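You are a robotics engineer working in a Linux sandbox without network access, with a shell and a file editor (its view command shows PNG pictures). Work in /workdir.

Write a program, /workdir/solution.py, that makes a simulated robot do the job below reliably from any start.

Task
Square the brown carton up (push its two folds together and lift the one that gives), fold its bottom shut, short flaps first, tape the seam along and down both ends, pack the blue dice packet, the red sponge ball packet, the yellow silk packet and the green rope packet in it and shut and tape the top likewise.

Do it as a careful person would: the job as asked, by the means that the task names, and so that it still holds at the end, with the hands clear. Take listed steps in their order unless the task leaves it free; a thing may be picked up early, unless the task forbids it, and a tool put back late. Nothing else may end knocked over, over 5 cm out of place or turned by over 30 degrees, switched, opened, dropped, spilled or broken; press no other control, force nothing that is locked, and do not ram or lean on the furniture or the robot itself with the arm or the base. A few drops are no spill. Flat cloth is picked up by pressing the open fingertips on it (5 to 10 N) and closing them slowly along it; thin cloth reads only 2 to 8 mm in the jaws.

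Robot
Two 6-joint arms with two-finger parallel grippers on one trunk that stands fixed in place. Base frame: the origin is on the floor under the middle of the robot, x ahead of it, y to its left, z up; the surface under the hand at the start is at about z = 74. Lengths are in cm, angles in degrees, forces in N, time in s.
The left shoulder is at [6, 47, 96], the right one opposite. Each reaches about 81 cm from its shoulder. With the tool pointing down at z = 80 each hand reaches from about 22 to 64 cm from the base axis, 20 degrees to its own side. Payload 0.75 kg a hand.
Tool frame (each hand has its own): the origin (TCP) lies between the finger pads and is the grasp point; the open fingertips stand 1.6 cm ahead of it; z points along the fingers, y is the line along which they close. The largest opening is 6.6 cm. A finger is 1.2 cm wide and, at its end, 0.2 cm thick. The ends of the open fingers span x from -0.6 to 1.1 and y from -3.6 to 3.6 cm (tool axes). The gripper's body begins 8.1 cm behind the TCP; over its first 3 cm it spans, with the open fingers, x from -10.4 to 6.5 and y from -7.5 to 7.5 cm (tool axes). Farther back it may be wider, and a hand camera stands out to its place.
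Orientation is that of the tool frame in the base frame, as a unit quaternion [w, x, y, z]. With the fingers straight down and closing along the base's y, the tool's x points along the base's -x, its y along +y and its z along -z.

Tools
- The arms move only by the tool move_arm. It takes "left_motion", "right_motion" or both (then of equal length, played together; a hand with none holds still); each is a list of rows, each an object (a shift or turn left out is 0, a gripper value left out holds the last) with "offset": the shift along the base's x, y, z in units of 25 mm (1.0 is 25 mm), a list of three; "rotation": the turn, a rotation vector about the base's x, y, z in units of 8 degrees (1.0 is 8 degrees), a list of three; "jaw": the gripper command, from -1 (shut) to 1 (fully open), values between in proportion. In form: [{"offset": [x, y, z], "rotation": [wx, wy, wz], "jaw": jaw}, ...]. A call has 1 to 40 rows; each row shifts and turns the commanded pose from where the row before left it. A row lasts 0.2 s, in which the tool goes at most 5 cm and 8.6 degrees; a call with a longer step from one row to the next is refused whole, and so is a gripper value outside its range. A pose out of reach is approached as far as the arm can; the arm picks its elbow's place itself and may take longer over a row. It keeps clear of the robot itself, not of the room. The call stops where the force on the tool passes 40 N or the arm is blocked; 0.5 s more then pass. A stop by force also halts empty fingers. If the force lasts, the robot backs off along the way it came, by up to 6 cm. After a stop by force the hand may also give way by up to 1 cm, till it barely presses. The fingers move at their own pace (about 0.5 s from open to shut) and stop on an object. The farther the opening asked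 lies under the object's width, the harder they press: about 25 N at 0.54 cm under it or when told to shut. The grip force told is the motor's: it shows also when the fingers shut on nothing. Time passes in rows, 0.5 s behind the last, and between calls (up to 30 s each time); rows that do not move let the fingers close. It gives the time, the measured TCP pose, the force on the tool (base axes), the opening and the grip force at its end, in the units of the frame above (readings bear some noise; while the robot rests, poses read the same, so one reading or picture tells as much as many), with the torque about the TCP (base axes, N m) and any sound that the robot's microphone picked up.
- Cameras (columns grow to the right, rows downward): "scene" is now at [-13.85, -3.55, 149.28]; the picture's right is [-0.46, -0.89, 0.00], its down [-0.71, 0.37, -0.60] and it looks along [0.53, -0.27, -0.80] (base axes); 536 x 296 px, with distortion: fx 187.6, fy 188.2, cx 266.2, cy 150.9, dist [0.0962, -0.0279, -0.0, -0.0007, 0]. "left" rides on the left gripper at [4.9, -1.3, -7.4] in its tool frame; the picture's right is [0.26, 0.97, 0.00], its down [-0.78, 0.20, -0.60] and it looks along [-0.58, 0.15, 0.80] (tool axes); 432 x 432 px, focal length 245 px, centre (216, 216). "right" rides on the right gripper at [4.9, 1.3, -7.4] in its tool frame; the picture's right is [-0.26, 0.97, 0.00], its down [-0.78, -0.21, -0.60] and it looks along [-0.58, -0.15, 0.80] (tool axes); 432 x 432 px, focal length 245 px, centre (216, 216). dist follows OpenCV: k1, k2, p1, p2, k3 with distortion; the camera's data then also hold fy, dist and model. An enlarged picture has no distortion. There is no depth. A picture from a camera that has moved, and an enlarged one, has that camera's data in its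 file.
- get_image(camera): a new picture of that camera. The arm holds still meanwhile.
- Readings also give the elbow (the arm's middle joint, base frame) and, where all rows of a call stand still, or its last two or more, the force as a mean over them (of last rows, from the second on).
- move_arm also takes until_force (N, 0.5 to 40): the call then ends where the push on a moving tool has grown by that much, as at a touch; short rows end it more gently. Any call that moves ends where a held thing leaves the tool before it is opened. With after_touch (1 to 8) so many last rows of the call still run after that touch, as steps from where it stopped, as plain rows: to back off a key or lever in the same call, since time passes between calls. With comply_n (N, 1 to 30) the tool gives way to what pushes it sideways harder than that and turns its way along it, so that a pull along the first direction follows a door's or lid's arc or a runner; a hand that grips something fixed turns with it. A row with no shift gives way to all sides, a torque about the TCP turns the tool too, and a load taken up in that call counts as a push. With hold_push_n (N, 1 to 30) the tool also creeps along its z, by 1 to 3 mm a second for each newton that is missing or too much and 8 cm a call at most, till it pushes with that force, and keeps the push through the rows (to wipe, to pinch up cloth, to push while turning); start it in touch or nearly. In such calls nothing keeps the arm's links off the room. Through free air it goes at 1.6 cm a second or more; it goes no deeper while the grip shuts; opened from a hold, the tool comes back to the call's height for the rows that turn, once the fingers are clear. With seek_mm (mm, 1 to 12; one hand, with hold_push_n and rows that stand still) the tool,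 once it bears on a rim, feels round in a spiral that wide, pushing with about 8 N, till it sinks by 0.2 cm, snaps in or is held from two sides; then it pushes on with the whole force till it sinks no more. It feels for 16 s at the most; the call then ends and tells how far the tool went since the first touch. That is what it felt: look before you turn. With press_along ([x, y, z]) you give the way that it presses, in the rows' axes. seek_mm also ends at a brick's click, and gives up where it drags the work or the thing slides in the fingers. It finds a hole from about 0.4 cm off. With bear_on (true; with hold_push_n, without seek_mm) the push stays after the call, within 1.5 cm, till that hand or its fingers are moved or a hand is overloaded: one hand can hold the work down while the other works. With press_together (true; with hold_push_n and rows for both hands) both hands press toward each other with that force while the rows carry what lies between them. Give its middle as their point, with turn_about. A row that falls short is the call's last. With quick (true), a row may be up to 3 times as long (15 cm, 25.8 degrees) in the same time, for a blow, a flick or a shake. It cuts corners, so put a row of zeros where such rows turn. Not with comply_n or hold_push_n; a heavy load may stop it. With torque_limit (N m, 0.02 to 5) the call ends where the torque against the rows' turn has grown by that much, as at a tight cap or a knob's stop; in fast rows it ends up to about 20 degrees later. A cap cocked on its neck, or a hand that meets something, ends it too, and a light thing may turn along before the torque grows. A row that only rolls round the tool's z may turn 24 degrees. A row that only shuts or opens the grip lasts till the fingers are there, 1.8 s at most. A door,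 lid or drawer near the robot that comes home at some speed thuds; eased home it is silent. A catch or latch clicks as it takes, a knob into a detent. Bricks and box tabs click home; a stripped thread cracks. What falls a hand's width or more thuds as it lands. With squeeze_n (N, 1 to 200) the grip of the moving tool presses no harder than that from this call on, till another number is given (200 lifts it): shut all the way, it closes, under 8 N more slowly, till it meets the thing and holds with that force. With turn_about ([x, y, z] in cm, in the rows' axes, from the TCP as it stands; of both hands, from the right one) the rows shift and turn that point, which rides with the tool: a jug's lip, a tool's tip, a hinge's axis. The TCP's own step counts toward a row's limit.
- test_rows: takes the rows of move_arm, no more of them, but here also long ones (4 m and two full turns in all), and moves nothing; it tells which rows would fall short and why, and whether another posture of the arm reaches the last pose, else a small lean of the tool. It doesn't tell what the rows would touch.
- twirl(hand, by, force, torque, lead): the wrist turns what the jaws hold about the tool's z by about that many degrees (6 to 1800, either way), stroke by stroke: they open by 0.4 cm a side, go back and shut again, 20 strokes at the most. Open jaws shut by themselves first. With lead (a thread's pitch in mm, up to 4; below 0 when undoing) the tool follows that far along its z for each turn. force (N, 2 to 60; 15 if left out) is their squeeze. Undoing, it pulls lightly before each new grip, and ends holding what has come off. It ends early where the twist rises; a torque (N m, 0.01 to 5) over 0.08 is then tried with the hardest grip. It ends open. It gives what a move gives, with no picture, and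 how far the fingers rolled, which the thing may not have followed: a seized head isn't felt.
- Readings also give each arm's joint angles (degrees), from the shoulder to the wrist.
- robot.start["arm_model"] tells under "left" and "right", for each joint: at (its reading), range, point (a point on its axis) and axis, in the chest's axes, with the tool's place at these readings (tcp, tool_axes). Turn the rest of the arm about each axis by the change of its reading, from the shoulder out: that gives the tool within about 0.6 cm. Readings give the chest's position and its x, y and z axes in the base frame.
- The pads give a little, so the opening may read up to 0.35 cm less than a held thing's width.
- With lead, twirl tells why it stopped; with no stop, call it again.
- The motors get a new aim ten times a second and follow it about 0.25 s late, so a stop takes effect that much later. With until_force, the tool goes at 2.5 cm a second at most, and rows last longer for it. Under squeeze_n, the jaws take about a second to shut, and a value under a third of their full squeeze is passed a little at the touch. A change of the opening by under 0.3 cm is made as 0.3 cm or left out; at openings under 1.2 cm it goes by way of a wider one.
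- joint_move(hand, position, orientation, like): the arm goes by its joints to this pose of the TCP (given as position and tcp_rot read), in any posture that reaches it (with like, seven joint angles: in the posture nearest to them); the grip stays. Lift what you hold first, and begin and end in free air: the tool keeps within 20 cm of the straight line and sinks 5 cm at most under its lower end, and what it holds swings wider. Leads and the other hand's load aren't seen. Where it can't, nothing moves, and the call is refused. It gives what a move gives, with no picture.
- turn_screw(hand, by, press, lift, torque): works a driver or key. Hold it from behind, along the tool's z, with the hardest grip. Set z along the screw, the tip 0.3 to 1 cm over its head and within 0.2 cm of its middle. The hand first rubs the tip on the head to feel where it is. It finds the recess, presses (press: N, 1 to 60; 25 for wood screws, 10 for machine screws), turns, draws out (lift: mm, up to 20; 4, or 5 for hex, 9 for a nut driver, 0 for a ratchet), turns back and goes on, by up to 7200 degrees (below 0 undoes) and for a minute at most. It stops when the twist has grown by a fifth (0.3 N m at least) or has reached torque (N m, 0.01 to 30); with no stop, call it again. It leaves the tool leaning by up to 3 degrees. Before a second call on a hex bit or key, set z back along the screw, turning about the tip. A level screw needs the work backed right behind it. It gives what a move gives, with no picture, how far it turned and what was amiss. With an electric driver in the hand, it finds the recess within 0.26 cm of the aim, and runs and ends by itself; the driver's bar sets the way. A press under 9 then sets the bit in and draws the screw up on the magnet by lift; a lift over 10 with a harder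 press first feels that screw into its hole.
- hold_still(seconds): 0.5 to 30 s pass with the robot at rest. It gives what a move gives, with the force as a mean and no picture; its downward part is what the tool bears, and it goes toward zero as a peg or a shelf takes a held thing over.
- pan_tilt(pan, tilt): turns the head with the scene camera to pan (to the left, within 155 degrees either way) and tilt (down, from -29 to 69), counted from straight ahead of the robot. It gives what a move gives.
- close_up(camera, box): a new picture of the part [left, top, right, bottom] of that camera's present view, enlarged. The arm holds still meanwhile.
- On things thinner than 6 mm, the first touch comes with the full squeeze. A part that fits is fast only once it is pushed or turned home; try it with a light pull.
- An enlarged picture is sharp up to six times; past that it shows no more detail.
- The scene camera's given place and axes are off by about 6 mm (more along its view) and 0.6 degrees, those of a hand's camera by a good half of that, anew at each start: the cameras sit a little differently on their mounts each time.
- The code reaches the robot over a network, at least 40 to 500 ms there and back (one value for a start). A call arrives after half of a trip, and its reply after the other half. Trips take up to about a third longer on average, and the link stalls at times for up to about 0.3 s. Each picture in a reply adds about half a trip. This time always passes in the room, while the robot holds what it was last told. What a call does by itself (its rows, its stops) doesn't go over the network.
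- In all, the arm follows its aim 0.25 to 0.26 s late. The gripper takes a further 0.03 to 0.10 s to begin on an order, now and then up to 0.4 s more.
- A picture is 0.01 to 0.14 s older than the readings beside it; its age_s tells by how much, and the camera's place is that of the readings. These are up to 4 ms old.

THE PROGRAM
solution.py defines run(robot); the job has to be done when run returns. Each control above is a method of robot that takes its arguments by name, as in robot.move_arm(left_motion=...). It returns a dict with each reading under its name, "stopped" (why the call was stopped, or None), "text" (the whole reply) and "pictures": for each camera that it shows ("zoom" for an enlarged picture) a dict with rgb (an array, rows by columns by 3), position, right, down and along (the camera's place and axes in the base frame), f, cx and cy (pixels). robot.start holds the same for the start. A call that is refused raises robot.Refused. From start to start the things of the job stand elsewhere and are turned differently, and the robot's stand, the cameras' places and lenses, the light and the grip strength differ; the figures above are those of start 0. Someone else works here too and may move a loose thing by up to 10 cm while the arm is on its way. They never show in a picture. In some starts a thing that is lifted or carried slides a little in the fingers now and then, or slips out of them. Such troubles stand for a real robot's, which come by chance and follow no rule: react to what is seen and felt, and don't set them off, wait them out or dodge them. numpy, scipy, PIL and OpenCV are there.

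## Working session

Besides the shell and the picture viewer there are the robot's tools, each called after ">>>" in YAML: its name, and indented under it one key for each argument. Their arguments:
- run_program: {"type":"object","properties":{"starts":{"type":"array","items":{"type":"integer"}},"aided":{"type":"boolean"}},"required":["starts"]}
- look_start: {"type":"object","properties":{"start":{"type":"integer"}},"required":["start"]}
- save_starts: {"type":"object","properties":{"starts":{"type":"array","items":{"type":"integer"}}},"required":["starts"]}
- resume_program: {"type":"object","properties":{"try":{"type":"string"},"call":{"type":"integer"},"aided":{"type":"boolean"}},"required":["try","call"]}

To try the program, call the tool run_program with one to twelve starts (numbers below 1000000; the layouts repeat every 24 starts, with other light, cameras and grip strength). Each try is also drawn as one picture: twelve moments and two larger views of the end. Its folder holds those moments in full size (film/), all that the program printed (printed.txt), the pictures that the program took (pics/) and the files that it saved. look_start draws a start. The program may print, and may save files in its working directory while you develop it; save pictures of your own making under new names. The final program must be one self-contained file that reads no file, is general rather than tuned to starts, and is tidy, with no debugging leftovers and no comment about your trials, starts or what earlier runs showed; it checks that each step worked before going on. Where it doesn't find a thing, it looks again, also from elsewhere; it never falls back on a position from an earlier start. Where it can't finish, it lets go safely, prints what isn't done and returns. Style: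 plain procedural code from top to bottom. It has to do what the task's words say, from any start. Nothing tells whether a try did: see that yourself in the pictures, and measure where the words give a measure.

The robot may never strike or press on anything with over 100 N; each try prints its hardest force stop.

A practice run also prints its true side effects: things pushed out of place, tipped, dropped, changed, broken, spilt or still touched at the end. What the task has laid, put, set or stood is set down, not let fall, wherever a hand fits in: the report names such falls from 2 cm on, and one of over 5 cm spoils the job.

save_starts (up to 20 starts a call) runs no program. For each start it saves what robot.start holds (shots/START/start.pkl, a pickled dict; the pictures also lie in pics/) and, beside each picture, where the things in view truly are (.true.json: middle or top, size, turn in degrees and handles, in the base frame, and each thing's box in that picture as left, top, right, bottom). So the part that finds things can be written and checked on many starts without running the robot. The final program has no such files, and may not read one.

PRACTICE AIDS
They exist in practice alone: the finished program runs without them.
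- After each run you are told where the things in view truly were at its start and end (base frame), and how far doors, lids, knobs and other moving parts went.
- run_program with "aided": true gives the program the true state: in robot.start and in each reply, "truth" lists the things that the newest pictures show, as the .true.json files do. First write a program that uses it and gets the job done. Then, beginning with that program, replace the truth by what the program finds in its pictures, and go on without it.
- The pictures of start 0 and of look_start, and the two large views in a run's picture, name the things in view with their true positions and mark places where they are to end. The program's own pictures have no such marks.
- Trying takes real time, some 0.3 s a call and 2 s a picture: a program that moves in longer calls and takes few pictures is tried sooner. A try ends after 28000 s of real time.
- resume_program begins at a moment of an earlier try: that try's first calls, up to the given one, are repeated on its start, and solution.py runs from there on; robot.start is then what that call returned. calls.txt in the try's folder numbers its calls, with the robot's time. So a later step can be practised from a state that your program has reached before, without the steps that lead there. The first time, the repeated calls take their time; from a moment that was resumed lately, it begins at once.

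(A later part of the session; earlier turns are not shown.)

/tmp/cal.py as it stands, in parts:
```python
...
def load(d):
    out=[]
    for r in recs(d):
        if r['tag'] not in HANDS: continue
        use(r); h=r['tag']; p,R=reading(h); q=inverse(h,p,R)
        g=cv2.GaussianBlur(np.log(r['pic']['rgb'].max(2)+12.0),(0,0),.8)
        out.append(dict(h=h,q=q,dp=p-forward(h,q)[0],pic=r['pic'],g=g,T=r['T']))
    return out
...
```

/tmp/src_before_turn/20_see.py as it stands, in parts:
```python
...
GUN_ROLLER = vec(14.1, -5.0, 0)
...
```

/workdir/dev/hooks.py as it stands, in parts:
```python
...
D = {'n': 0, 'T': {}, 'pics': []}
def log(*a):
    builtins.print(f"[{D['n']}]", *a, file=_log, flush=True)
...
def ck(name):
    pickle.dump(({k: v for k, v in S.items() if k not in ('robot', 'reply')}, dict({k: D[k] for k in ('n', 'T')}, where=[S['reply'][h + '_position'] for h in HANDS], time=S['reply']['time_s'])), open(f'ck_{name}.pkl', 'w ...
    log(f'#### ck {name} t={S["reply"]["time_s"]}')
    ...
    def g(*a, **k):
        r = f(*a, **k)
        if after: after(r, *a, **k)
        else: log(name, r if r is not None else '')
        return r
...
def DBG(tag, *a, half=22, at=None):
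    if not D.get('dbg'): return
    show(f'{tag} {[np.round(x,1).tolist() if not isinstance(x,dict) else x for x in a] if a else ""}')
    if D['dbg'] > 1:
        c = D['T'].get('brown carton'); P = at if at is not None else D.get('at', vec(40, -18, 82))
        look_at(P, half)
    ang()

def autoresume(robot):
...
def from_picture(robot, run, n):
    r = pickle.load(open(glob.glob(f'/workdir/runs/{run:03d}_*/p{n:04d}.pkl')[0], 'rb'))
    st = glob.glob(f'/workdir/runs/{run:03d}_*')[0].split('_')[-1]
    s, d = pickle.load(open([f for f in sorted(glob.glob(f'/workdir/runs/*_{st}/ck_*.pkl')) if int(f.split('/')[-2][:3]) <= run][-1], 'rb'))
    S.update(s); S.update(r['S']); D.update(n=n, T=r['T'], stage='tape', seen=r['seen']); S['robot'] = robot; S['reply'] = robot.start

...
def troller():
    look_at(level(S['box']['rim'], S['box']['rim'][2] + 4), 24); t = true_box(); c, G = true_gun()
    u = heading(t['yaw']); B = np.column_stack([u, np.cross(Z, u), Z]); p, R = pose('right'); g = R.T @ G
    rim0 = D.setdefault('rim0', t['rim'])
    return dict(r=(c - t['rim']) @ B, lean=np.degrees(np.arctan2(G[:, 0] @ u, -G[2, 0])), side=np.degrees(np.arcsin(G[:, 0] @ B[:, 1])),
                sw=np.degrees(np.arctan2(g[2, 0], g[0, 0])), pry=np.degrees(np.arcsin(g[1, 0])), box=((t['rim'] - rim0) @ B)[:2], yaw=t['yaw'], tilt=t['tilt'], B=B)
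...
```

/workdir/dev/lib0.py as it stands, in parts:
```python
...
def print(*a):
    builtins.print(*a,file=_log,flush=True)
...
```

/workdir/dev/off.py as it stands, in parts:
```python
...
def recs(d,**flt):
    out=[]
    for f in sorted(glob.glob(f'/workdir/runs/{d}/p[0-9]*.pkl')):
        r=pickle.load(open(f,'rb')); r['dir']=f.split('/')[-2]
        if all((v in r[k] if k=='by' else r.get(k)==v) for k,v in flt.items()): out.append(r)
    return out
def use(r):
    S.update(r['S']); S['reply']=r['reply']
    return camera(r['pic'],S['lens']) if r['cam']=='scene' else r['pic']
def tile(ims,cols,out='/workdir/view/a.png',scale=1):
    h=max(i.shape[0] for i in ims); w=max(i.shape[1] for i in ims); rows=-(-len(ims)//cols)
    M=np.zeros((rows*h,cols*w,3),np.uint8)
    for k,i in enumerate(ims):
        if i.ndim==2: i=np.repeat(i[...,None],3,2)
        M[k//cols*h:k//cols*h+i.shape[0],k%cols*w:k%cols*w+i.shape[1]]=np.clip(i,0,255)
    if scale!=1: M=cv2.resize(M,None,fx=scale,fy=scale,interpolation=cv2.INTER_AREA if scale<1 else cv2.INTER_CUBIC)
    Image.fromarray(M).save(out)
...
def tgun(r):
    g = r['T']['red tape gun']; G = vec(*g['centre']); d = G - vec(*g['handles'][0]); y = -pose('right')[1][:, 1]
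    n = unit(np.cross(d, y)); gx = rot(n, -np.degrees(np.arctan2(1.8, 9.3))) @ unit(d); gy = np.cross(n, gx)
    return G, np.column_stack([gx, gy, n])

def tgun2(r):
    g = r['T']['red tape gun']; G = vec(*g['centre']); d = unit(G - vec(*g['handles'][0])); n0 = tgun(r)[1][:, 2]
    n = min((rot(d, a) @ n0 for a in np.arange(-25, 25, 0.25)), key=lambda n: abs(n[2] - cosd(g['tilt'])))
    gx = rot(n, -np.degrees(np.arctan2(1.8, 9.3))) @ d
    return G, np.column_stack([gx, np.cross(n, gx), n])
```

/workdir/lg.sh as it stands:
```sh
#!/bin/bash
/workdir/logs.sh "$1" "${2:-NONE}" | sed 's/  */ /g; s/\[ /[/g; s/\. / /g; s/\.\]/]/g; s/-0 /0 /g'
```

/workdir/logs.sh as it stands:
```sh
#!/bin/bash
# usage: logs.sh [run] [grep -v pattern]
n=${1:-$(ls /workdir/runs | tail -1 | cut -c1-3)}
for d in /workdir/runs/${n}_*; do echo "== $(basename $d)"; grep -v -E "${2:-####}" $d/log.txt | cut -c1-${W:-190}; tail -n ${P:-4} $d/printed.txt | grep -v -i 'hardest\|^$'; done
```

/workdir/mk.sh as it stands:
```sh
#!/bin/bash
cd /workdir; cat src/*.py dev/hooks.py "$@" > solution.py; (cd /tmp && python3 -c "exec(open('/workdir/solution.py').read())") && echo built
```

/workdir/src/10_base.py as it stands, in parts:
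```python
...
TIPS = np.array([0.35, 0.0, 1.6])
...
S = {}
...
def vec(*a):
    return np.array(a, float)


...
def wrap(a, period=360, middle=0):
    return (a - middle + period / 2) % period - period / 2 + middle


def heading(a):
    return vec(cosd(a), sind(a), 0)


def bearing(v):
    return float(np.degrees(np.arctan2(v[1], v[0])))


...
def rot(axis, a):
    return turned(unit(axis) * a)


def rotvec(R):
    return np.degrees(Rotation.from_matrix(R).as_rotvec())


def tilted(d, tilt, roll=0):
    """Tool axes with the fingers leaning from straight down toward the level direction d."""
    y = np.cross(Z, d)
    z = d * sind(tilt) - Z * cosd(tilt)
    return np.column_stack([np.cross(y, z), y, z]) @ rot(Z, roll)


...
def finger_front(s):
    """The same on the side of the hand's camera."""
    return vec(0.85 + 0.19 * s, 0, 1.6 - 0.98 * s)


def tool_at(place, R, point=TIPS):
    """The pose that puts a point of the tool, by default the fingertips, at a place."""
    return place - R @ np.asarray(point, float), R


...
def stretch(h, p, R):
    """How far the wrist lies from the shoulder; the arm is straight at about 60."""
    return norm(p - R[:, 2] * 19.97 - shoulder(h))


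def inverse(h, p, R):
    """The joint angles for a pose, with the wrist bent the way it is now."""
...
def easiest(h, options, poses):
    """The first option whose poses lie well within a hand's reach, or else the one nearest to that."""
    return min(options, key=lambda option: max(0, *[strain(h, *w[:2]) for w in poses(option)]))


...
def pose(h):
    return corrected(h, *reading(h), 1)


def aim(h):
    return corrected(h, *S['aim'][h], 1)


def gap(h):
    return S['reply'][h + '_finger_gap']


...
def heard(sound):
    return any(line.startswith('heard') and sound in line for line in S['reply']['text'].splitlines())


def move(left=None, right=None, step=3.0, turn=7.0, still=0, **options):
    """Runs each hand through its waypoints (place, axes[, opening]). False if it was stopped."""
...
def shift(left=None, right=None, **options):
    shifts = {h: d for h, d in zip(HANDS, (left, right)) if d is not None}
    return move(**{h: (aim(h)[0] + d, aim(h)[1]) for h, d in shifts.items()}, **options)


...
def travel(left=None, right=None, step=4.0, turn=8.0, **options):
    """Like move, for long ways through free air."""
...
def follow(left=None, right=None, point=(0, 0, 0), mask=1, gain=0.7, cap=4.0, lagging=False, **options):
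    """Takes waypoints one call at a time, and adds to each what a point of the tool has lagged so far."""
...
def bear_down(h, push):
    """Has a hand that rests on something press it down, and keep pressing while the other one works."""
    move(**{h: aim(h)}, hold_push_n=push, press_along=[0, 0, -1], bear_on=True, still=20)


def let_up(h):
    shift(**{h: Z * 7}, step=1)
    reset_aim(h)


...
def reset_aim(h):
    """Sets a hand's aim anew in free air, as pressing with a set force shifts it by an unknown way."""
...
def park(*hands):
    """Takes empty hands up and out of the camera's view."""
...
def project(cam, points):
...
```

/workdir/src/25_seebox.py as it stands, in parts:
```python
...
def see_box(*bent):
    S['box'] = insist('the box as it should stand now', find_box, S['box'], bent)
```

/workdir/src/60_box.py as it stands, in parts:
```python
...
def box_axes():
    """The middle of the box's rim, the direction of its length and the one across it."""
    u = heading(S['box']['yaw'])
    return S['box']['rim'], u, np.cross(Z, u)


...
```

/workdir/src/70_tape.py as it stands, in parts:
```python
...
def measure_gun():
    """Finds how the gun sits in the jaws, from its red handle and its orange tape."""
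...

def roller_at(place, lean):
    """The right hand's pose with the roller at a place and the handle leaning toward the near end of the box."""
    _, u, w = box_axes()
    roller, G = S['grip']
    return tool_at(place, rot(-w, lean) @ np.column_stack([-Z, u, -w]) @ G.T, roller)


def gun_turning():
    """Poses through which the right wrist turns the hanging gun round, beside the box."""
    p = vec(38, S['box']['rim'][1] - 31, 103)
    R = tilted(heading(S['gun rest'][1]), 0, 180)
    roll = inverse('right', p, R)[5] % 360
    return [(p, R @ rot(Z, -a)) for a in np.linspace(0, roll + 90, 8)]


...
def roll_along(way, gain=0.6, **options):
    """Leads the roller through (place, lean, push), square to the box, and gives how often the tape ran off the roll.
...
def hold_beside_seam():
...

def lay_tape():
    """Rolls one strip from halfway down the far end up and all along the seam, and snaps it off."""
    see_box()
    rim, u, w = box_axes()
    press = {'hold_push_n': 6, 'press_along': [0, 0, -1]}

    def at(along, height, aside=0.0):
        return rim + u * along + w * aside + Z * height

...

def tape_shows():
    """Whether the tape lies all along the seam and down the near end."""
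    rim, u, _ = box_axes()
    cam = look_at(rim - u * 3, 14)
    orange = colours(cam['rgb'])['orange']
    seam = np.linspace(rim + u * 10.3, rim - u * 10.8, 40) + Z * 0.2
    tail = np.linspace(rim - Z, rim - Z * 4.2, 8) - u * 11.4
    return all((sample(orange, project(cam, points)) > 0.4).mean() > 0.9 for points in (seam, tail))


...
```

```bash
cd /workdir && cat > /tmp/a.py <<'E'
exec(open('/workdir/dev/off.py').read())
for run in ('103*','104*','105*','110*'):
    L=open(glob.glob('/workdir/runs/'+run)[0]+'/log.txt').read().split('\n')
    print(run)
    for r in recs(run,by='troller'):
        use(r); rim,u,w=box_axes(); T=r['T']
        c=T['brown carton']; yaw=wrap(c['yaw'],180,S['box']['yaw']); u=heading(yaw); w=np.cross(Z,u); B=np.column_stack([u,w,Z])
        G,A=tgun(r); rol=G+A@GUN_ROLLER
        l=[x for x in L if x.startswith(f"[{r['n']}] [")]
        if not l or ((rol-rim)@B)[0]<11.5 or (rol-rim)[2]>0: continue
        n=A[:,2]@B; g=T['red tape gun']
        print(r['n'], (rol-rim)@B, 'axis u %.1f z %.1f'%(np.degrees(np.arcsin(n[0])),np.degrees(np.arcsin(n[2]))), g['tilt'], g['yaw'], c['yaw'], gap('right'), l[0][-2:])
E
python3 /tmp/a.py
```

```text
103*
265 [14.13  0.45 -0.95] axis u 0.4 z 0.5 89 -16.0 -10.0 2.17 9 
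267 [13.79  0.54 -2.3 ] axis u 0.7 z 0.5 90 -10.0 -10.0 2.17 9 
269 [13.55  0.71 -3.99] axis u 1.0 z -0.1 90 -6.0 -10.0 2.17 8 
271 [13.6   1.19 -4.82] axis u 1.5 z -1.3 91 -1.0 -10.0 2.17 9 
273 [12.66  0.84 -4.62] axis u 0.9 z -0.8 91 -1.0 -10.0 2.17 8 
275 [12.39  0.31 -4.81] axis u 1.0 z -0.4 90 -5.0 -10.0 2.17 8 
277 [12.5   0.39 -4.73] axis u 1.4 z -0.6 90 -7.0 -10.0 2.17 9 
279 [12.14  0.08 -4.71] axis u 1.2 z -0.4 90 -8.0 -10.0 2.21 9 
104*
276 [12.34 -0.22 -4.96] axis u 1.4 z -0.5 90 -7.0 -10.0 2.25 7 
278 [12.32 -0.29 -4.27] axis u 1.3 z 0.1 89 -10.0 -10.0 2.25  R
280 [12.44 -0.13 -2.98] axis u 1.1 z -0.1 90 -9.0 -10.0 2.26  R
282 [12.3   0.16 -1.68] axis u 0.8 z -0.9 90 -9.0 -10.0 2.26 8 
284 [12.46  0.07 -0.2 ] axis u 0.5 z -0.5 90 -8.0 -10.0 2.26 8 
300 [12.43 -0.15 -5.  ] axis u 1.1 z -1.0 91 -5.0 -10.0 2.29 7 
302 [12.36 -0.25 -4.52] axis u 1.0 z -1.1 91 -6.0 -10.0 2.33 8 
304 [12.39  0.19 -2.73] axis u 1.3 z -1.7 91 -5.0 -10.0 2.31  R
306 [12.38  0.3  -1.23] axis u 1.2 z -1.8 91 -5.0 -10.0 2.31  R
324 [11.64  0.18 -4.9 ] axis u 0.5 z -2.8 93 1.0 -9.0 2.33 8 
326 [11.93 -0.06 -4.53] axis u 0.6 z -2.4 92 -1.0 -9.0 2.33 9 
328 [11.69  0.19 -2.93] axis u 0.7 z -2.3 91 -2.0 -9.0 2.33  R
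330 [11.75  0.23 -1.83] axis u 0.6 z -2.4 91 -2.0 -9.0 2.31 8 
332 [11.69  0.43 -0.33] axis u 0.5 z -2.5 91 -2.0 -9.0 2.31  R
348 [11.67 -0.21 -5.02] axis u 0.1 z -2.0 91 0.0 -9.0 2.29 7 
350 [11.68 -0.35 -4.66] axis u 0.7 z -1.3 90 -4.0 -9.0 2.29  R
352 [11.65 -0.19 -3.17] axis u 0.3 z -1.5 90 -6.0 -9.0 2.33  R
354 [11.74 -0.12 -1.61] axis u 0.1 z -1.0 90 -7.0 -9.0 2.33  R
356 [11.87  0.05 -0.63] axis u -0.2 z -1.3 90 -7.0 -9.0 2.33 8 
105*
266 [14.02  0.37 -0.91] axis u 0.5 z 0.6 89 -19.0 -10.0 2.17 1 
268 [13.6   0.72 -2.34] axis u 0.8 z -0.0 90 -8.0 -10.0 2.17 1 
270 [13.27  0.79 -3.94] axis u 1.0 z -0.6 90 -6.0 -10.0 2.17 1 
272 [13.56  0.92 -4.88] axis u 0.4 z -0.9 91 -4.0 -10.0 2.17 1 
274 [12.32  0.91 -4.49] axis u 1.1 z -0.7 91 -3.0 -10.0 2.17 1 
276 [12.33  0.45 -4.69] axis u 1.5 z -0.8 90 -5.0 -10.0 2.17 1 
278 [12.37  0.42 -4.66] axis u 1.4 z -0.7 90 -6.0 -10.0 2.19 1 
280 [12.31  0.44 -4.69] axis u 1.4 z -0.7 90 -8.0 -10.0 2.28  R
282 [12.44 -0.02 -3.72] axis u 1.4 z -0.2 90 -9.0 -10.0 2.31 1 
284 [12.53  0.13 -2.22] axis u 0.5 z -0.7 90 -8.0 -10.0 2.31 0 
286 [12.3   0.11 -0.41] axis u 0.3 z -0.6 90 -8.0 -10.0 2.31 1 
110*
268 [14.46  0.01 -3.01] axis u 0.4 z 0.8 89 -150.0 -10.0 2.17 1 
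270 [13.65 -0.07 -4.3 ] axis u 1.0 z 0.3 90 175.0 -10.0 2.17 0 
272 [13.7   0.25 -5.49] axis u 0.6 z -0.6 90 35.0 -10.0 2.17 0 
274 [12.44  0.59 -5.  ] axis u 1.0 z -0.5 91 32.0 -10.0 2.17 1 
276 [12.48  0.28 -5.2 ] axis u 1.1 z -0.7 91 11.0 -10.0 2.17 1 
278 [12.58  0.15 -5.16] axis u 1.0 z -0.4 91 3.0 -10.0 2.17 0 
280 [12.51 -0.1  -5.19] axis u 0.9 z -0.1 90 -5.0 -10.0 2.19 0 
282 [12.3   0.12 -5.27] axis u 1.2 z -0.2 90 -8.0 -10.0 2.23 1 
284 [12.54  0.38 -5.33] axis u 1.1 z -0.7 90 -9.0 -10.0 2.28 0 
286 [12.29  0.05 -5.04] axis u 1.3 z -0.0 90 -9.0 -10.0 2.29 0 
288 [12.26  0.24 -3.53] axis u 1.0 z -0.8 90 -6.0 -10.0 2.29 0 
290 [12.4   0.17 -1.54] axis u -0.2 z -0.6 90 -7.0 -10.0 2.31 0 
```

```bash
cd /workdir && cat > dev/x2.py <<'E'
def run(robot):
    from_picture(robot,110,272); D['dbg']=0
    rim,u,w=box_axes(); B=np.column_stack([u,w,Z])
    def at(along,height,aside=0): return rim+u*along+w*aside+Z*height
    def rep(tag):
        s=''.join(k[0].upper() for k in ('rip','snap') if heard(k)); t=troller(); p,R=pose('right')
        log(tag, f"T{t['r']} l{t['lean']:.0f} sw{t['sw']:.0f} pry{t['pry']:.1f} g{gap('right'):.2f} {S['reply']['right_finger_force']} b{t['box']} M{(vec(*S['reply']['right_torque'])@B)[1]:.2f} a{(rotvec(R@aim('right')[1].T)@B)[1]:.1f}",s)
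    for push in np.arange(-1,7.1,0.6):
        roll_along([(at(12.6,-5.2,0.2),3-max(0,push-1)*1.5,-push)],still=2); rep(f'{push:.1f}')
E
./mk.sh dev/x2.py
```

```text
built
```

>>> resume_program:
  try: "110_start0"
  call: 272
  aided: true

```text
start 0: the program ran to its end; ended at 513 s after 28 calls; force stops 0; side effects: post carton back bottom is still touched; post carton front bottom is still touched; post gun is still touched; picture: runs/111_start0/film.png
truly, at the start (base frame, cm): brown carton middle [41.4, -26.1, 74.2], turned -71.0 degrees; blue dice packet middle [30.9, 4.9, 76.0], turned -96.0 degrees; brown carton inside top [37.2, -27.6, 81.8], turned -71.0 degrees; red sponge ball packet middle [38.2, 9.2, 76.5], turned -101.0 degrees; yellow silk packet middle [43.9, 3.2, 75.8], turned -97.0 degrees; green rope packet middle [50.7, 6.2, 76.3], turned -102.0 degrees; stock tray middle [40.7, 5.8, 74.6], turned -99.0 degrees; brown carton left bottom flap middle [32.3, -25.5, 74.8], turned to 0.0 degrees (shut 90.0, open 0.0); brown carton front bottom flap middle [33.0, -29.0, 74.2], turned to 0.0 degrees (shut 90.0, open 0.0); brown carton left wall middle [40.3, -22.8, 74.8], turned to 2.0 degrees (shut 90.0, open 0.0); brown carton back bottom flap middle [37.9, -43.2, 75.1], turned to 0.0 degrees (shut 90.0, open 0.0); brown carton back wall middle [46.3, -40.3, 75.1], turned to 178.0 degrees (shut 90.0, open 0.0); brown carton left top flap middle [48.3, -20.0, 74.8], turned to 0.0 degrees (shut 90.0, open 0.0); brown carton front top flap middle [49.8, -23.2, 74.2], turned to 0.0 degrees (shut 90.0, open 0.0); brown carton back top flap middle [54.7, -37.4, 75.1], turned to 0.0 degrees (shut 90.0, open 0.0); red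 tape gun middle [48.2, -57.3, 76.9], turned 7.0 degrees
truly, at the end (base frame, cm): brown carton middle [36.2, -23.4, 86.6], turned -9.0 degrees; blue dice packet middle [30.9, 4.9, 76.0], turned -96.0 degrees; brown carton inside top [37.5, -15.8, 91.1], turned -9.0 degrees; red sponge ball packet middle [38.2, 9.2, 76.5], turned -101.0 degrees; yellow silk packet middle [43.9, 3.2, 75.8], turned -97.0 degrees; green rope packet middle [50.7, 6.2, 76.3], turned -102.0 degrees; brown carton front bottom flap middle [36.8, -19.6, 91.7], turned to 90.4 degrees (shut 90.0, open 0.0); brown carton back bottom flap middle [37.5, -11.9, 91.7], turned to 90.4 degrees (shut 90.0, open 0.0); brown carton left bottom flap middle [29.9, -14.4, 91.2], turned to 91.1 degrees (shut 90.0, open 0.0); red tape gun middle [52.1, -17.9, 102.1], turned -26.0 degrees; brown carton right bottom flap middle [44.4, -17.1, 91.1], turned to 93.0 degrees (shut 90.0, open 0.0); brown carton back wall middle [38.1, -8.2, 86.6], turned to 87.7 degrees (shut 90.0, open 0.0); brown carton left wall middle [26.1, -13.9, 86.6], turned to 92.3 degrees (shut 90.0, open 0.0); brown carton front top flap middle [36.2, -23.3, 77.8], turned to 2.1 degrees (shut 90.0, open 0.0); brown carton left top flap middle [26.1, -13.9, 78.1], turned to 0.0 degrees (shut 90.0, open 0.0); brown carton back top flap middle [38.1, -8.2, 77.8], turned to 0.6 degrees (shut 90.0, open 0.0)
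truly, parts that move: brown carton left bottom flap turns from 90 (shut) to 0 (open) degrees: 0 at the start, 0 to 91.1 on the way, 91.1 at the end; brown carton front bottom flap turns from 90 (shut) to 0 (open) degrees: 0 at the start, 0 to 90.4 on the way, 90.4 at the end; brown carton left wall turns from 90 (shut) to 0 (open) degrees: 2 at the start, 2 to 92.3 on the way, 92.3 at the end; brown carton back bottom flap turns from 90 (shut) to 0 (open) degrees: 0 at the start, 0 to 90.4 on the way, 90.4 at the end; brown carton back wall turns from 90 (shut) to 0 (open) degrees: 178 at the start, 87.7 to 178 on the way, 87.7 at the end; brown carton left top flap turns from 90 (shut) to 0 (open) degrees: 0 at the start, 0 to 0 on the way, 0 at the end; brown carton front top flap turns from 90 (shut) to 0 (open) degrees: 0 at the start, 0 to 2.4 on the way, 2.1 at the end; brown carton back top flap turns from 90 (shut) to 0 (open) degrees: 0 at the start, 0 to 1.1 on the way, 0.6 at the end
```

```bash
cd /workdir && ./lg.sh 111 | cut -c1-150
```

```text
== 111_start0
[274] -1.0 T[12.5 0.8 -4.2] l0 sw48 pry0.9 g2.17 24.6 b[0 0] M0.13 a3.0 
[276] -0.4 T[12.5 0.5 -4.2] l1 sw48 pry0.7 g2.17 25.1 b[0 0] M0.05 a1.9 
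[278] 0.2 T[12.5 0.3 -4.2] l2 sw48 pry0.4 g2.17 25.1 b[0 0] M-0.09 a1.1 
[280] 0.8 T[12.4 -0.1 -4.1] l4 sw48 pry-0.4 g2.17 25.6 b[0 0] M-0.21 a0.4 
[282] 1.4 T[12.6 0 -4.2] l6 sw48 pry-2.1 g2.21 25.2 b[0 0] M-0.61 a-0.2 
[284] 2.0 T[12.5 0.2 -4.2] l7 sw48 pry-3.7 g2.23 25.2 b[0 0] M-0.74 a-0.8 R
[286] 2.6 T[12.3 0.3 -4.2] l7 sw48 pry-4.5 g2.28 25.4 b[0 0] M-0.99 a-1.1 
[288] 3.2 T[12.5 0.5 -4.3] l8 sw49 pry-6.4 g2.33 25.6 b[0 0] M-0.90 a-1.2 
[290] 3.8 T[12.6 0.2 -4.3] l9 sw48 pry-7.4 g2.35 24.3 b[0 0] M-1.33 a-1.9 
[292] 4.4 T[12.4 0.1 -4.2] l9 sw48 pry-7.9 g2.40 25.1 b[0 0] M-1.58 a-2.4 
[294] 5.0 T[12.5 0 -4.2] l10 sw47 pry-9.0 g2.48 24.9 b[0 -0] M-1.67 a-2.8 
[296] 5.6 T[12.4 0 -4.3] l10 sw47 pry-9.9 g2.56 25.1 b[0 -0.1] M-1.30 a-3.3 
[298] 6.2 T[12.6 0 -4.2] l11 sw47 pry-10.8 g2.58 24.9 b[0 -0.1] M-1.60 a-4.2 
[300] 6.8 T[12.5 0.1 -4.2] l10 sw47 pry-10.8 g2.59 25.2 b[-1.2 -0.1] M-1.45 a-3.7 
```

```bash
cd /workdir && cat > /tmp/a.py <<'E'
exec(open('/workdir/dev/off.py').read())
ims=[]
for run,by in (('102_start4','find_gun'),('102_start7','find_gun'),('102_start21','gun_lies_at'),('102_start0','gun_lies_at')):
    R=recs(run,by=by)
    r=R[-1]; cam=use(r); g=r['T']['red tape gun']
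    im=cam['rgb'].copy()
    if r['cam']=='scene':
        c=project(cam,vec(*g['centre'])+heading(g['yaw'])*5).astype(int); h=70
        im=im[max(0,c[1]-h):c[1]+h,max(0,c[0]-h):c[0]+h]
    ims.append(cv2.resize(im,(432,432),interpolation=cv2.INTER_CUBIC))
for r in recs('108*',by='troller')[::3][:4]:
    cam=use(r); G,A=tgun2(r); c=project(cam,G+A@GUN_ROLLER).astype(int); h=60
    ims.append(cv2.resize(cam['rgb'][max(0,c[1]-h):c[1]+h,max(0,c[0]-h):c[0]+h],(432,432),interpolation=cv2.INTER_CUBIC))
tile(ims,4)
E
python3 /tmp/a.py
```

```text
(no output)
```

View /workdir/view/a.png

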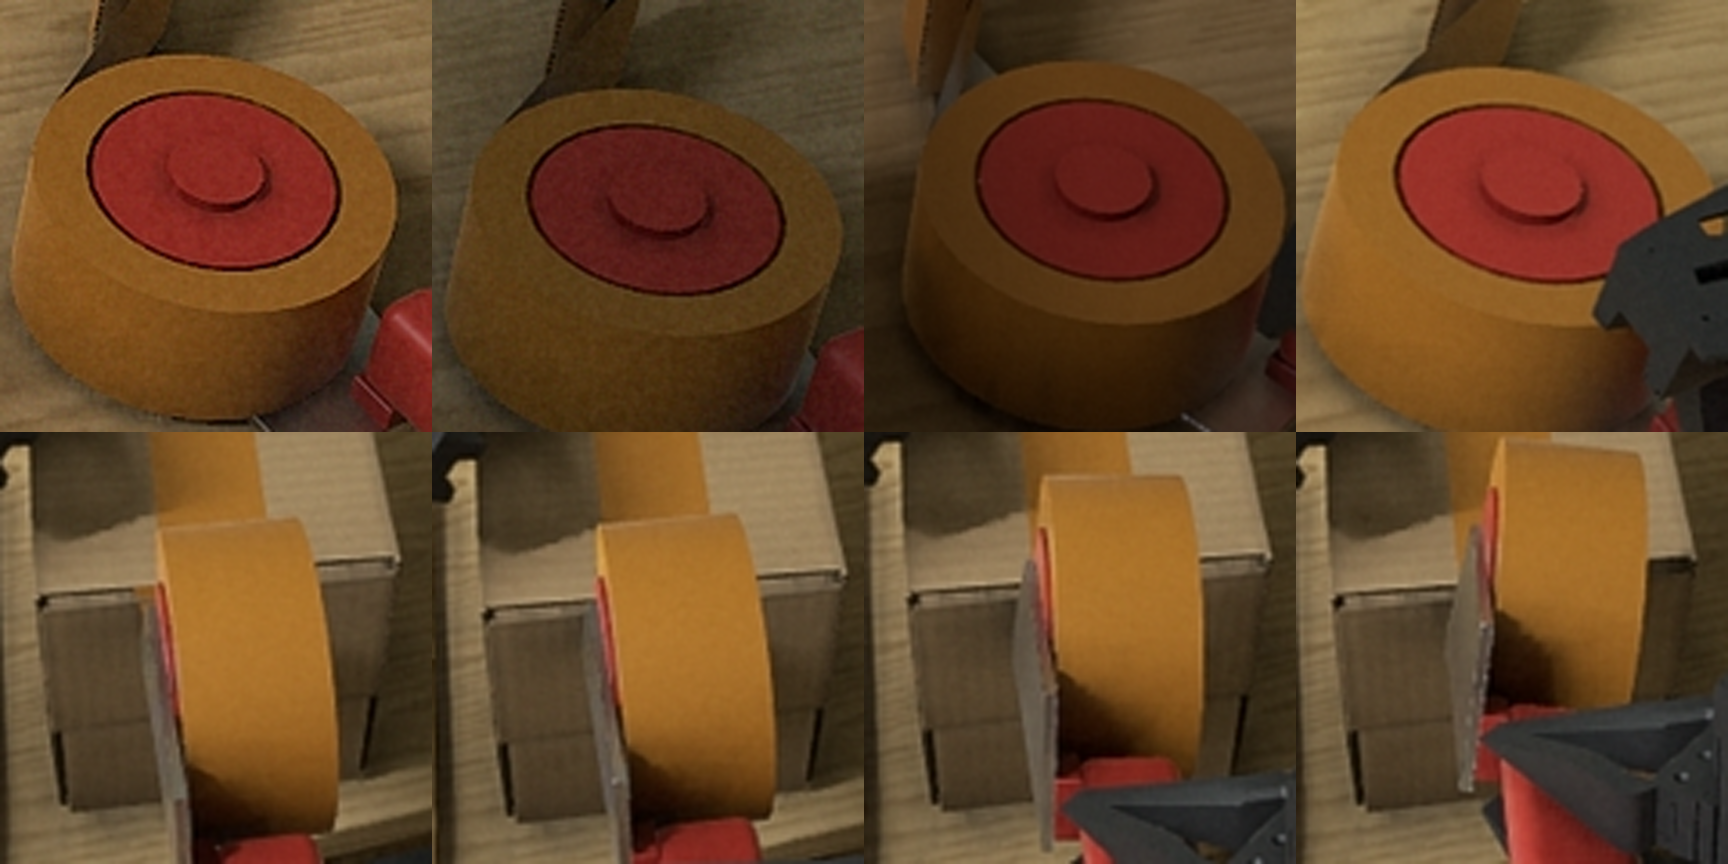

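```bash
cd /workdir && cat > /tmp/a.py <<'E'
exec(open('/workdir/dev/off.py').read())
ims=[]
def crop(r,P,h):
    cam=use(r); c=project(cam,P).astype(int); im=np.pad(cam['rgb'],((h,h),(h,h),(0,0)))
    return cv2.resize(im[c[1]:c[1]+2*h,c[0]:c[0]+2*h],(400,400),interpolation=cv2.INTER_CUBIC)
for run,by in (('102_start4','find_gun'),('102_start0','find_gun')):
    r=recs(run,by=by)[-1]; g=r['T']['red tape gun']
    ims.append(crop(r,vec(*g['centre'])+rot(Z,g['yaw'])@vec(11,-3,0),70))
for r in recs('110*',by='measure_gun')[:2]:
    use(r); G,A=tgun(r); ims.append(crop(r,G+A@vec(9,-3,0),80))
tile(ims,4)
E
python3 /tmp/a.py
```

```text
(no output)
```

View /workdir/view/a.png

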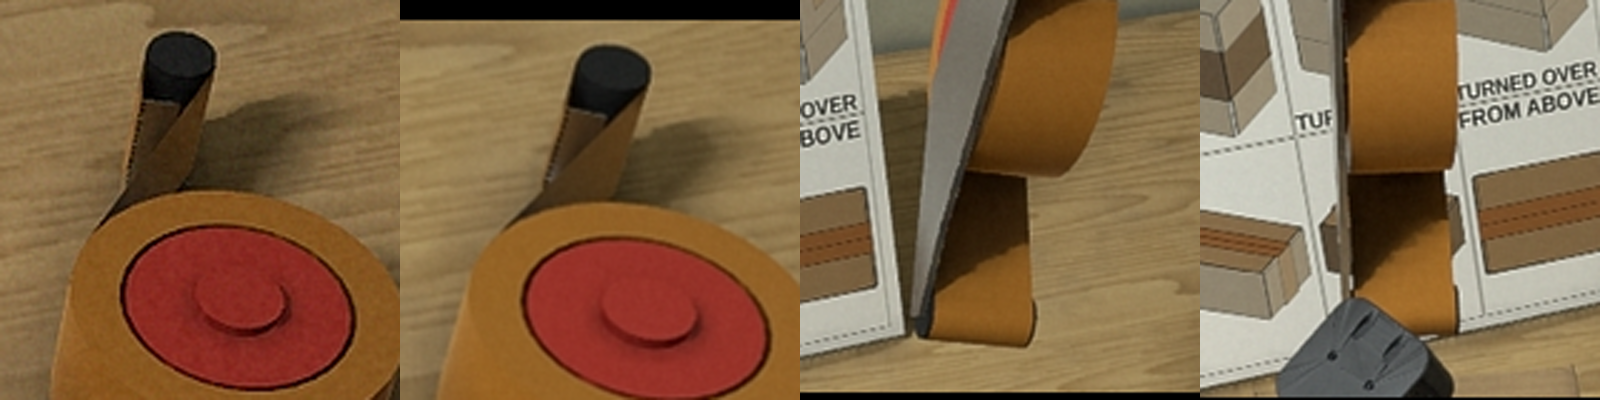

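```bash
cd /workdir && python3 -c "
import pickle,glob
s=pickle.load(open(sorted(glob.glob('shots/*/start.pkl'))[0],'rb'))
for j in s['arm_model']['right']['joints'] if isinstance(s['arm_model']['right'],dict) and 'joints' in s['arm_model']['right'] else s['arm_model']['right'].items(): print(j)
"; cat src/50_flat.py | sed -n 1,110p
```

```text
('at', [26.76, 0.26, 0.0, 98.76, -0.05, 81.72, 26.57])
('range', [[-175.0, 175.0], [-104.0, 70.0], [0.0, 0.0], [2.0, 178.0], [-175.0, 175.0], [-105.0, 126.0], [-175.0, 175.0]])
('point', [[6.0, -47.0, -4.8], [6.0, -47.0, 0.0], [6.0, -47.0, 0.0], [11.44, -44.26, 29.97], [29.08, -35.37, 26.84], [37.9, -30.92, 25.27], [37.78, -30.99, 14.8]])
('axis', [[0.0, 0.0, 1.0], [-0.4502, 0.8929, 0.0], [0.0, 0.0, 0.0], [-0.4502, 0.8929, 0.0], [0.8819, 0.4446, -0.1568], [-0.4503, 0.8929, -0.0008], [-0.0111, -0.0066, -0.9999]])
('slides', [False, False, False, False, False, False, False])
('tcp', [37.68, -31.05, 5.3])
('tool_axes', [[-0.9999, -0.0026, 0.0103], [-0.0027, 1.0, -0.0065], [-0.0103, -0.0065, -0.9999]])


# ---------------------------------------------------------------- making room

def outline(place, yaw, x, y):
    """Points round a level rectangle."""
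    corners = np.array([(x[0], y[0], 0), (x[1], y[0], 0), (x[1], y[1], 0), (x[0], y[1], 0)], float)
    sides = [np.linspace(a, b, 12, endpoint=False) for a, b in zip(corners, np.roll(corners, -1, 0))]
    return place + np.vstack(sides) @ rot(Z, yaw).T


def gun_points(place, yaw):
    return place + np.vstack([GUN_ROLL, GUN_HANDLE, GUN_ROLLER, GUN_ROLLER / 2]) @ rot(Z, yaw).T


def clearance(points, place, yaw, half):
    """How far the nearest point lies outside a level rectangle; below 0 inside it."""
    over = np.abs((points - place) @ rot(Z, yaw))[:, :2] - half
    return (np.linalg.norm(np.maximum(over, 0), axis=1) + np.minimum(over.max(1), 0)).min()


def survey():
    """Finds the table's edge, the packets, the tray and the gun."""
    cam = look_at(vec(45, -15, TABLE), 34)
    maps = colours(cam['rgb'])
    S['wood'] = vec(*[np.median(plan_view(cam, maps[k], vec(45, -25, TABLE), (30, 80), 0.5)) for k in 'rb'])
    S['glow'] = np.median(plan_view(cam, maps['light'], vec(45, -25, TABLE), (30, 80), 0.5))
    S['edge'] = find_table_edge(cam)
    S['gun'] = S['gun home'] = insist('the tape gun', find_gun)
    S['packets'] = {name: insist(f'the {name} packet', find_packet, name, vec(46, 10, 0), (24, 26), TRAY_FLOOR)
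                    for name in PACKETS}
    middle = level(np.mean([place for place, _ in S['packets'].values()], 0), TRAY_FLOOR)
    yaw = S['packets']['yellow'][1] + np.arange(-18, 19, 6)
    S['tray place'] = insist('the tray', locate, tray_model(), middle, 5, yaw, 16, 0.1)
    S['tray'] = outline(*S['tray place'], (-10.5, 10.5), (-13.5, 13.5))


def insist(what, find, *args):
    """Looks for a thing, and once more with the hands out of the way."""
    found = find(*args)
    if found is None:
        park(*[h for h in HANDS if h not in S['busy']])
        found = find(*args)
    if found is None:
        raise Trouble(f'I cannot find {what}')
    return found


def slide_gun(goal, goal_yaw):
    """Slides the tape gun over the table by its handle."""
    for _ in range(3):
        place, yaw = S['gun'] = insist('the tape gun', find_gun)
        if norm(place - goal) < 1.5 and abs(wrap(yaw - goal_yaw)) < 8:
            return

        def grip(t):
            a = yaw + wrap(goal_yaw - yaw) * t
            return place + (goal - place) * t + rot(Z, a) @ vec(-7, -1.8, 0), tilted(heading(a), 0)

        travel(right=raised(grip(0), 12) + (6.0,))
        come_down(6, right=grip(0))
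        jaws('right', 0, 4)
        if gap('right') > 1:
            follow(right=[grip(t) for t in (0.3, 0.6, 0.9, 1, 1)], mask=FLAT, step=1)
        jaws('right', 6)
        relax('right')
        park('right')
    S['gun'] = insist('the tape gun', find_gun)


def make_room():
    """Slides the gun to the right where the carton needs its place or the wrist could not take it."""
    place, yaw = S['gun']
    place = vec(np.clip(place[0], 42, 56), min(place[1], S['tray'][:, 1].min() - 52), place[2])
    S['gun rest'] = place, bearing(place - shoulder('right')) + 22
    if norm(place - S['gun'][0]) > 2 or not -8 < wrap(yaw - S['gun rest'][1]) < 25:
        slide_gun(*S['gun rest'])
    S['gun rest'] = S['gun']


# ---------------------------------------------------------------- squaring the carton up

FLAT_HALF = vec(18.6, 12.5)


def fold_finger(u, tilt):
    """Axes of a hand at a fold: it closes along u and leans that way, with the camera's mount out of the way."""
    return pointing(u * sind(tilt) - Z * cosd(tilt), np.cross(u, Z))


def flat_penalty(place, yaw, things, packets):
    """How badly a flat carton at this place suits the hands that square it up; 0 is good."""
    u = heading(yaw)
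    fold = level(place - u * 18.6, TABLE)
    faults = [1.5 - clearance(things, place, yaw, FLAT_HALF),
              -clearance(things, place, yaw, (21.5, 4.5)),
              -clearance(packets, fold, yaw, (7.5, 12.5)),
              strain('left', *tool_at(fold + u, fold_finger(u, 27))) + 1,
              S['edge'] + 6.5 - fold[0], 35 - fold[0], fold[0] - S['edge'] - 25,
              (abs(wrap(yaw + 90)) - 8) / 4]
    return np.maximum(faults, 0).sum()


def drag_flat(place, yaw, goal, goal_yaw, things):
    """Drags the flat carton under the open fingertips. It only turns while it slides, so the way zigzags."""
    turn = np.clip(wrap(goal_yaw - yaw), -110, 110)
    roll = wrap(yaw + turn / 2 + 90, 180, 20) - yaw - turn / 2
    legs = int(abs(turn) / 10) + 1
    way = []
    for k in range(legs + 1):
```

```bash
cd /workdir && cp -r src /tmp/src_turn && python3 - <<'E'
import re
s=open('src/70_tape.py').read()
a=s.index('def roller_at'); b=s.index('def gun_turning')
s=s[:a]+'''def roller_at(place, lean):
    """The right hand's pose with the roller at a place and the handle leaning the way that the strip runs."""
    u, cant = S['lane']
    w = np.cross(Z, u)
    roller, G = S['grip']
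    return tool_at(place, rot(-u, cant) @ rot(-w, lean) @ np.column_stack([-Z, u, -w]) @ G.T, roller)


'''+s[b:]
s=s.replace('''    _, u, w = box_axes()
    rips = 0
''','''    u = S['lane'][0]
    w = np.cross(Z, u)
    rips = 0
''')
a=s.index('def lay_tape'); b=s.index('def tape_shows')
s=s[:a]+'''def roll_up_end(depth):
    """Starts a strip on an end of the box and rolls it up to the rim. True if the tape was heard to run."""
    rim, u = S['box']['rim'], S['lane'][0]
    w = np.cross(Z, u)

    def at(along, height, aside=0.0):
        return rim + u * along + w * aside + Z * height

    S.update(lag=np.zeros(3), twist=np.zeros(3))
    move(right=roller_at(at(15.5, 3), 3), step=2, still=2)
    roll_along([(at(15.5, 3), 3, 0)] * 2)
    measure_gun()
    roll_along([(at(15, z), 3, 0) for z in (0, -2, -3.6, -depth)])

    # The roller presses hard enough once the handle levers the jaws open a little.
    unloaded, rips = gap('right'), 0
    for push in np.arange(-1, 4.5, 0.6):
        rips += roll_along([(at(12.6, -depth, 0.2), 3, -push)], still=2)
        if gap('right') > unloaded + 0.13:
            break
    DBG('wall', push)
    rips += roll_along([(at(12.6, z), 3, -push) for z in np.linspace(-depth, -1, 5)[1:]])
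    roll_along([(at(12.6, 0), 6, -push / 2)])
    S['lag'] -= w * (w @ S['lag']) / 2
    return rips > 0


def tape_far_end_and_seam():
    """Rolls a strip up the far end and all along the seam, and snaps it off."""
    rim, u, w = box_axes()
    press = {'hold_push_n': 6, 'press_along': [0, 0, -1]}

    def at(along, height):
        return rim + u * along + Z * height

    S['lane'] = u, 0
    travel(right=roller_at(at(15, 4) - w * 18, 3), step=2, turn=5)
    measure_gun()
    roll_up_end(4.7)
    roll_along([(at(12.2, 1), 9, -0.2), (at(11.4, 1.6), 12, 0), (at(10.4, 1.6), 15, 0)])
    DBG('rim')
    measure_gun()
    roll_along([(at(10.2, 1.6), 15, 0)], still=10, **press)
    roll_along([(at(x, 1.6), 15, 0) for x in (8.7, 7, 5.2)], **press)
    hold_beside_seam()
    DBG('aside')
    measure_gun()
    roll_along([(at(x, 1.6), 15, 0) for x in np.linspace(2.7, -9.8, 6)], **press)
    DBG('near')
    shift(right=Z * 8, step=1)
    shift(right=Z * 5 - w * 16, step=1.5)
    travel(right=gun_turning()[-1], step=2, turn=5)
    reset_aim('right')
    S['box']['strip'] = True


def tape_near_end():
    """Rolls a strip up the near end to meet the first one. The gun leans aside as far as the wrist needs."""
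    rim, u, w = box_axes()

    def poses(cant):
        S['lane'] = -u, cant
        return [roller_at(rim - u * along + Z * height, 6) for along, height in ((15.5, 3), (10.5, 0), (10.5, -4.5))]

    S['lane'] = -u, easiest('right', range(0, 30, 2), poses)
    log('cant', S['lane'][1])
    move(right=gun_turning()[:1:-1], turn=8)
    travel(right=roller_at(rim - u * 15.5 - w * 12 + Z * 3, 3), step=2, turn=5)
    measure_gun()
    roll_up_end(4.7)
    DBG('top')
    shift(right=-u * 5 + Z * 2, step=1)
    shift(right=-w * 16, step=1.5)
    DBG('off')


'''+s[b:]
open('src/70_tape.py','w').write(s)
E
cat > dev/x1.py <<'E'
def run(robot):
    autoresume(robot); D['stage']='tape'; D['at']=S['box']['rim']
    bear_down('left',18); D['dbg']=1; see_box()
    tape_far_end_and_seam(); ck('near'); let_up('left'); hold_box(); D['dbg']=2; tape_near_end(); let_up('left'); park('left'); tape_shows()
def hold_box():
    rim, u, w = box_axes()
    def at(height): return tool_at(rim + u + Z * (height + 0.2), tilted(heading(-70), 52), finger_front(0)) + (6.6,)
    follow(left=[at(z) for z in (6, 4, 3, 2, 1, 0.3)], point=TIPS, gain=0.6, step=0.8)
    bear_down('left', 18)
E
./mk.sh dev/x1.py
cat > /tmp/a.py <<'E'
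exec(open('/workdir/dev/off.py').read())
r=recs('110*',by='measure_gun')[1]; use(r); rim,u,w=box_axes()
for p,R in gun_turning(): print(inverse('right',p,R), bearing(R[:,0]))
for dz in (0,-7.3):
  for cant in range(0,30,4):
    S['lane']=-u,cant
    print(dz,cant,[ (round(stretch('right',*P)), inverse('right',*P)[3:].round().tolist()) for P in [roller_at(rim - u * a + Z * (h+dz), 6) for a, h in ((15.5, 3), (10.5, 0), (10.5, -4.5))]])
E
python3 /tmp/a.py
```

```text
built
[  0.52  -7.09 103.86  -0.    83.23 174.52] 6.000000000000008
[  0.52  -7.09 103.86  -0.    83.23 136.73] 43.78852258164857
[  0.52  -7.09 103.86  -0.    83.23  98.94] 81.57704516329713
[  0.52  -7.09 103.86  -0.    83.23  61.15] 119.36556774494568
[  0.52  -7.09 103.86  -0.    83.23  23.37] 157.15409032659426
[  0.52  -7.09 103.86  -0.    83.23 -14.42] -165.05738709175722
[  0.52  -7.09 103.86  -0.    83.23 -52.21] -127.26886451010867
[  0.52  -7.09 103.86  -0.    83.23 -90.  ] -89.4803419284601
0 0 [(60, [-19.0, 162.0, 149.0]), (60, [-21.0, 154.0, 144.0]), (58, [-15.0, 141.0, 151.0])]
0 4 [(59, [-11.0, 151.0, 156.0]), (58, [-16.0, 145.0, 149.0]), (56, [-13.0, 134.0, 153.0])]
0 8 [(57, [-9.0, 143.0, 158.0]), (57, [-13.0, 138.0, 150.0]), (54, [-11.0, 128.0, 153.0])]
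0 12 [(56, [-7.0, 137.0, 158.0]), (55, [-10.0, 131.0, 151.0]), (53, [-9.0, 122.0, 153.0])]
0 16 [(54, [-6.0, 131.0, 158.0]), (53, [-9.0, 126.0, 151.0]), (51, [-8.0, 117.0, 152.0])]
0 20 [(52, [-4.0, 126.0, 158.0]), (51, [-7.0, 120.0, 150.0]), (49, [-7.0, 111.0, 151.0])]
0 24 [(50, [-3.0, 120.0, 157.0]), (50, [-6.0, 115.0, 149.0]), (47, [-5.0, 106.0, 150.0])]
0 28 [(48, [-2.0, 115.0, 156.0]), (48, [-4.0, 110.0, 148.0]), (45, [-4.0, 101.0, 148.0])]
-7.3 0 [(57, [-9.0, 140.0, 160.0]), (57, [-13.0, 135.0, 153.0]), (55, [-12.0, 127.0, 156.0])]
-7.3 4 [(55, [-7.0, 133.0, 161.0]), (55, [-11.0, 129.0, 154.0]), (53, [-10.0, 121.0, 156.0])]
-7.3 8 [(53, [-6.0, 127.0, 161.0]), (53, [-10.0, 123.0, 154.0]), (51, [-9.0, 115.0, 156.0])]
-7.3 12 [(51, [-6.0, 122.0, 160.0]), (51, [-9.0, 117.0, 154.0]), (49, [-8.0, 109.0, 155.0])]
-7.3 16 [(49, [-5.0, 117.0, 160.0]), (49, [-8.0, 111.0, 153.0]), (47, [-7.0, 103.0, 154.0])]
-7.3 20 [(47, [-4.0, 111.0, 159.0]), (47, [-7.0, 106.0, 152.0]), (45, [-6.0, 98.0, 153.0])]
-7.3 24 [(45, [-3.0, 106.0, 158.0]), (45, [-5.0, 101.0, 151.0]), (43, [-5.0, 93.0, 151.0])]
-7.3 28 [(43, [-2.0, 101.0, 156.0]), (43, [-4.0, 96.0, 149.0]), (41, [-4.0, 87.0, 149.0])]
```

```bash
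cd /workdir && python3 - <<'E'
s=open('src/70_tape.py').read()
s=s.replace('''    move(right=roller_at(at(15.5, 3), 3), step=2, still=2)
    roll_along([(at(15.5, 3), 3, 0)] * 2)
    measure_gun()
    roll_along([(at(15, z), 3, 0) for z in (0, -2, -3.6, -depth)])
''','''    move(right=roller_at(at(16, 0), 3), step=2, still=2)
    roll_along([(at(16, 0), 3, 0)] * 2)
    measure_gun()
    roll_along([(at(15, z), 3, 0) for z in (-1, -2.3, -3.6, -depth)])
''')
s=s.replace("for along, height in ((15.5, 3), (10.5, 0), (10.5, -4.5))]","for along, height in ((16, -2), (10.5, -2))]")
s=s.replace("roller_at(rim - u * 15.5 - w * 12 + Z * 3, 3)","roller_at(rim - u * 16 - w * 12 + Z * 2, 3)")
open('src/70_tape.py','w').write(s)
E
./mk.sh dev/x1.py
```

```text
built
```

>>> resume_program:
  try: "103_start0"
  call: 254
  aided: true

```text
start 0: the program ran to its end; ended at 631 s after 151 calls; force stops 0; side effects: post gun is still touched; picture: runs/112_start0/film.png
truly, at the start (base frame, cm): brown carton middle [41.4, -26.1, 74.2], turned -71.0 degrees; blue dice packet middle [30.9, 4.9, 76.0], turned -96.0 degrees; brown carton inside top [37.2, -27.6, 81.8], turned -71.0 degrees; red sponge ball packet middle [38.2, 9.2, 76.5], turned -101.0 degrees; yellow silk packet middle [43.9, 3.2, 75.8], turned -97.0 degrees; green rope packet middle [50.7, 6.2, 76.3], turned -102.0 degrees; stock tray middle [40.7, 5.8, 74.6], turned -99.0 degrees; brown carton left bottom flap middle [32.3, -25.5, 74.8], turned to 0.0 degrees (shut 90.0, open 0.0); brown carton front bottom flap middle [33.0, -29.0, 74.2], turned to 0.0 degrees (shut 90.0, open 0.0); brown carton left wall middle [40.3, -22.8, 74.8], turned to 2.0 degrees (shut 90.0, open 0.0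); brown carton back bottom flap middle [37.9, -43.2, 75.1], turned to 0.0 degrees (shut 90.0, open 0.0); brown carton back wall middle [46.3, -40.3, 75.1], turned to 178.0 degrees (shut 90.0, open 0.0); brown carton left top flap middle [48.3, -20.0, 74.8], turned to 0.0 degrees (shut 90.0, open 0.0); brown carton front top flap middle [49.8, -23.2, 74.2], turned to 0.0 degrees (shut 90.0, open 0.0); brown carton back top flap middle [54.7, -37.4, 75.1], turned to 0.0 degrees (shut 90.0, open 0.0); red tape gun middle [48.2, -57.3, 76.9], turned 7.0 degrees
truly, at the end (base frame, cm): brown carton middle [37.4, -23.5, 86.6], turned -10.0 degrees; blue dice packet middle [30.9, 4.9, 76.0], turned -96.0 degrees; brown carton inside top [38.7, -16.0, 91.1], turned -10.0 degrees; red sponge ball packet middle [38.2, 9.2, 76.5], turned -101.0 degrees; yellow silk packet middle [43.9, 3.2, 75.8], turned -97.0 degrees; green rope packet middle [50.7, 6.2, 76.3], turned -102.0 degrees; red tape gun middle [17.7, -34.9, 107.7], turned 95.0 degrees; brown carton front bottom flap middle [38.0, -19.8, 91.7], turned to 90.4 degrees (shut 90.0, open 0.0); brown carton left bottom flap middle [31.1, -14.5, 91.3], turned to 91.1 degrees (shut 90.0, open 0.0); brown carton left wall middle [27.3, -14.0, 86.6], turned to 92.2 degrees (shut 90.0, open 0.0); brown carton back bottom flap middle [38.7, -12.0, 91.7], turned to 90.3 degrees (shut 90.0, open 0.0); brown carton right bottom flap middle [45.6, -17.3, 91.1], turned to 93.0 degrees (shut 90.0, open 0.0); brown carton front top flap middle [37.4, -23.4, 77.8], turned to 1.8 degrees (shut 90.0, open 0.0); brown carton left top flap middle [27.3, -14.0, 78.2], turned to 0.0 degrees (shut 90.0, open 0.0)
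truly, parts that move: brown carton left bottom flap turns from 90 (shut) to 0 (open) degrees: 0 at the start, 0 to 91.1 on the way, 91.1 at the end; brown carton front bottom flap turns from 90 (shut) to 0 (open) degrees: 0 at the start, 0 to 90.4 on the way, 90.4 at the end; brown carton left wall turns from 90 (shut) to 0 (open) degrees: 2 at the start, 2 to 92.3 on the way, 92.2 at the end; brown carton back bottom flap turns from 90 (shut) to 0 (open) degrees: 0 at the start, 0 to 90.4 on the way, 90.3 at the end; brown carton back wall turns from 90 (shut) to 0 (open) degrees: 178 at the start, 87.7 to 178 on the way, 87.8 at the end; brown carton left top flap turns from 90 (shut) to 0 (open) degrees: 0 at the start, 0 to 0 on the way, 0 at the end; brown carton front top flap turns from 90 (shut) to 0 (open) degrees: 0 at the start, 0 to 2 on the way, 1.8 at the end; brown carton back top flap turns from 90 (shut) to 0 (open) degrees: 0 at the start, 0 to 1.2 on the way, 1 at the end
```

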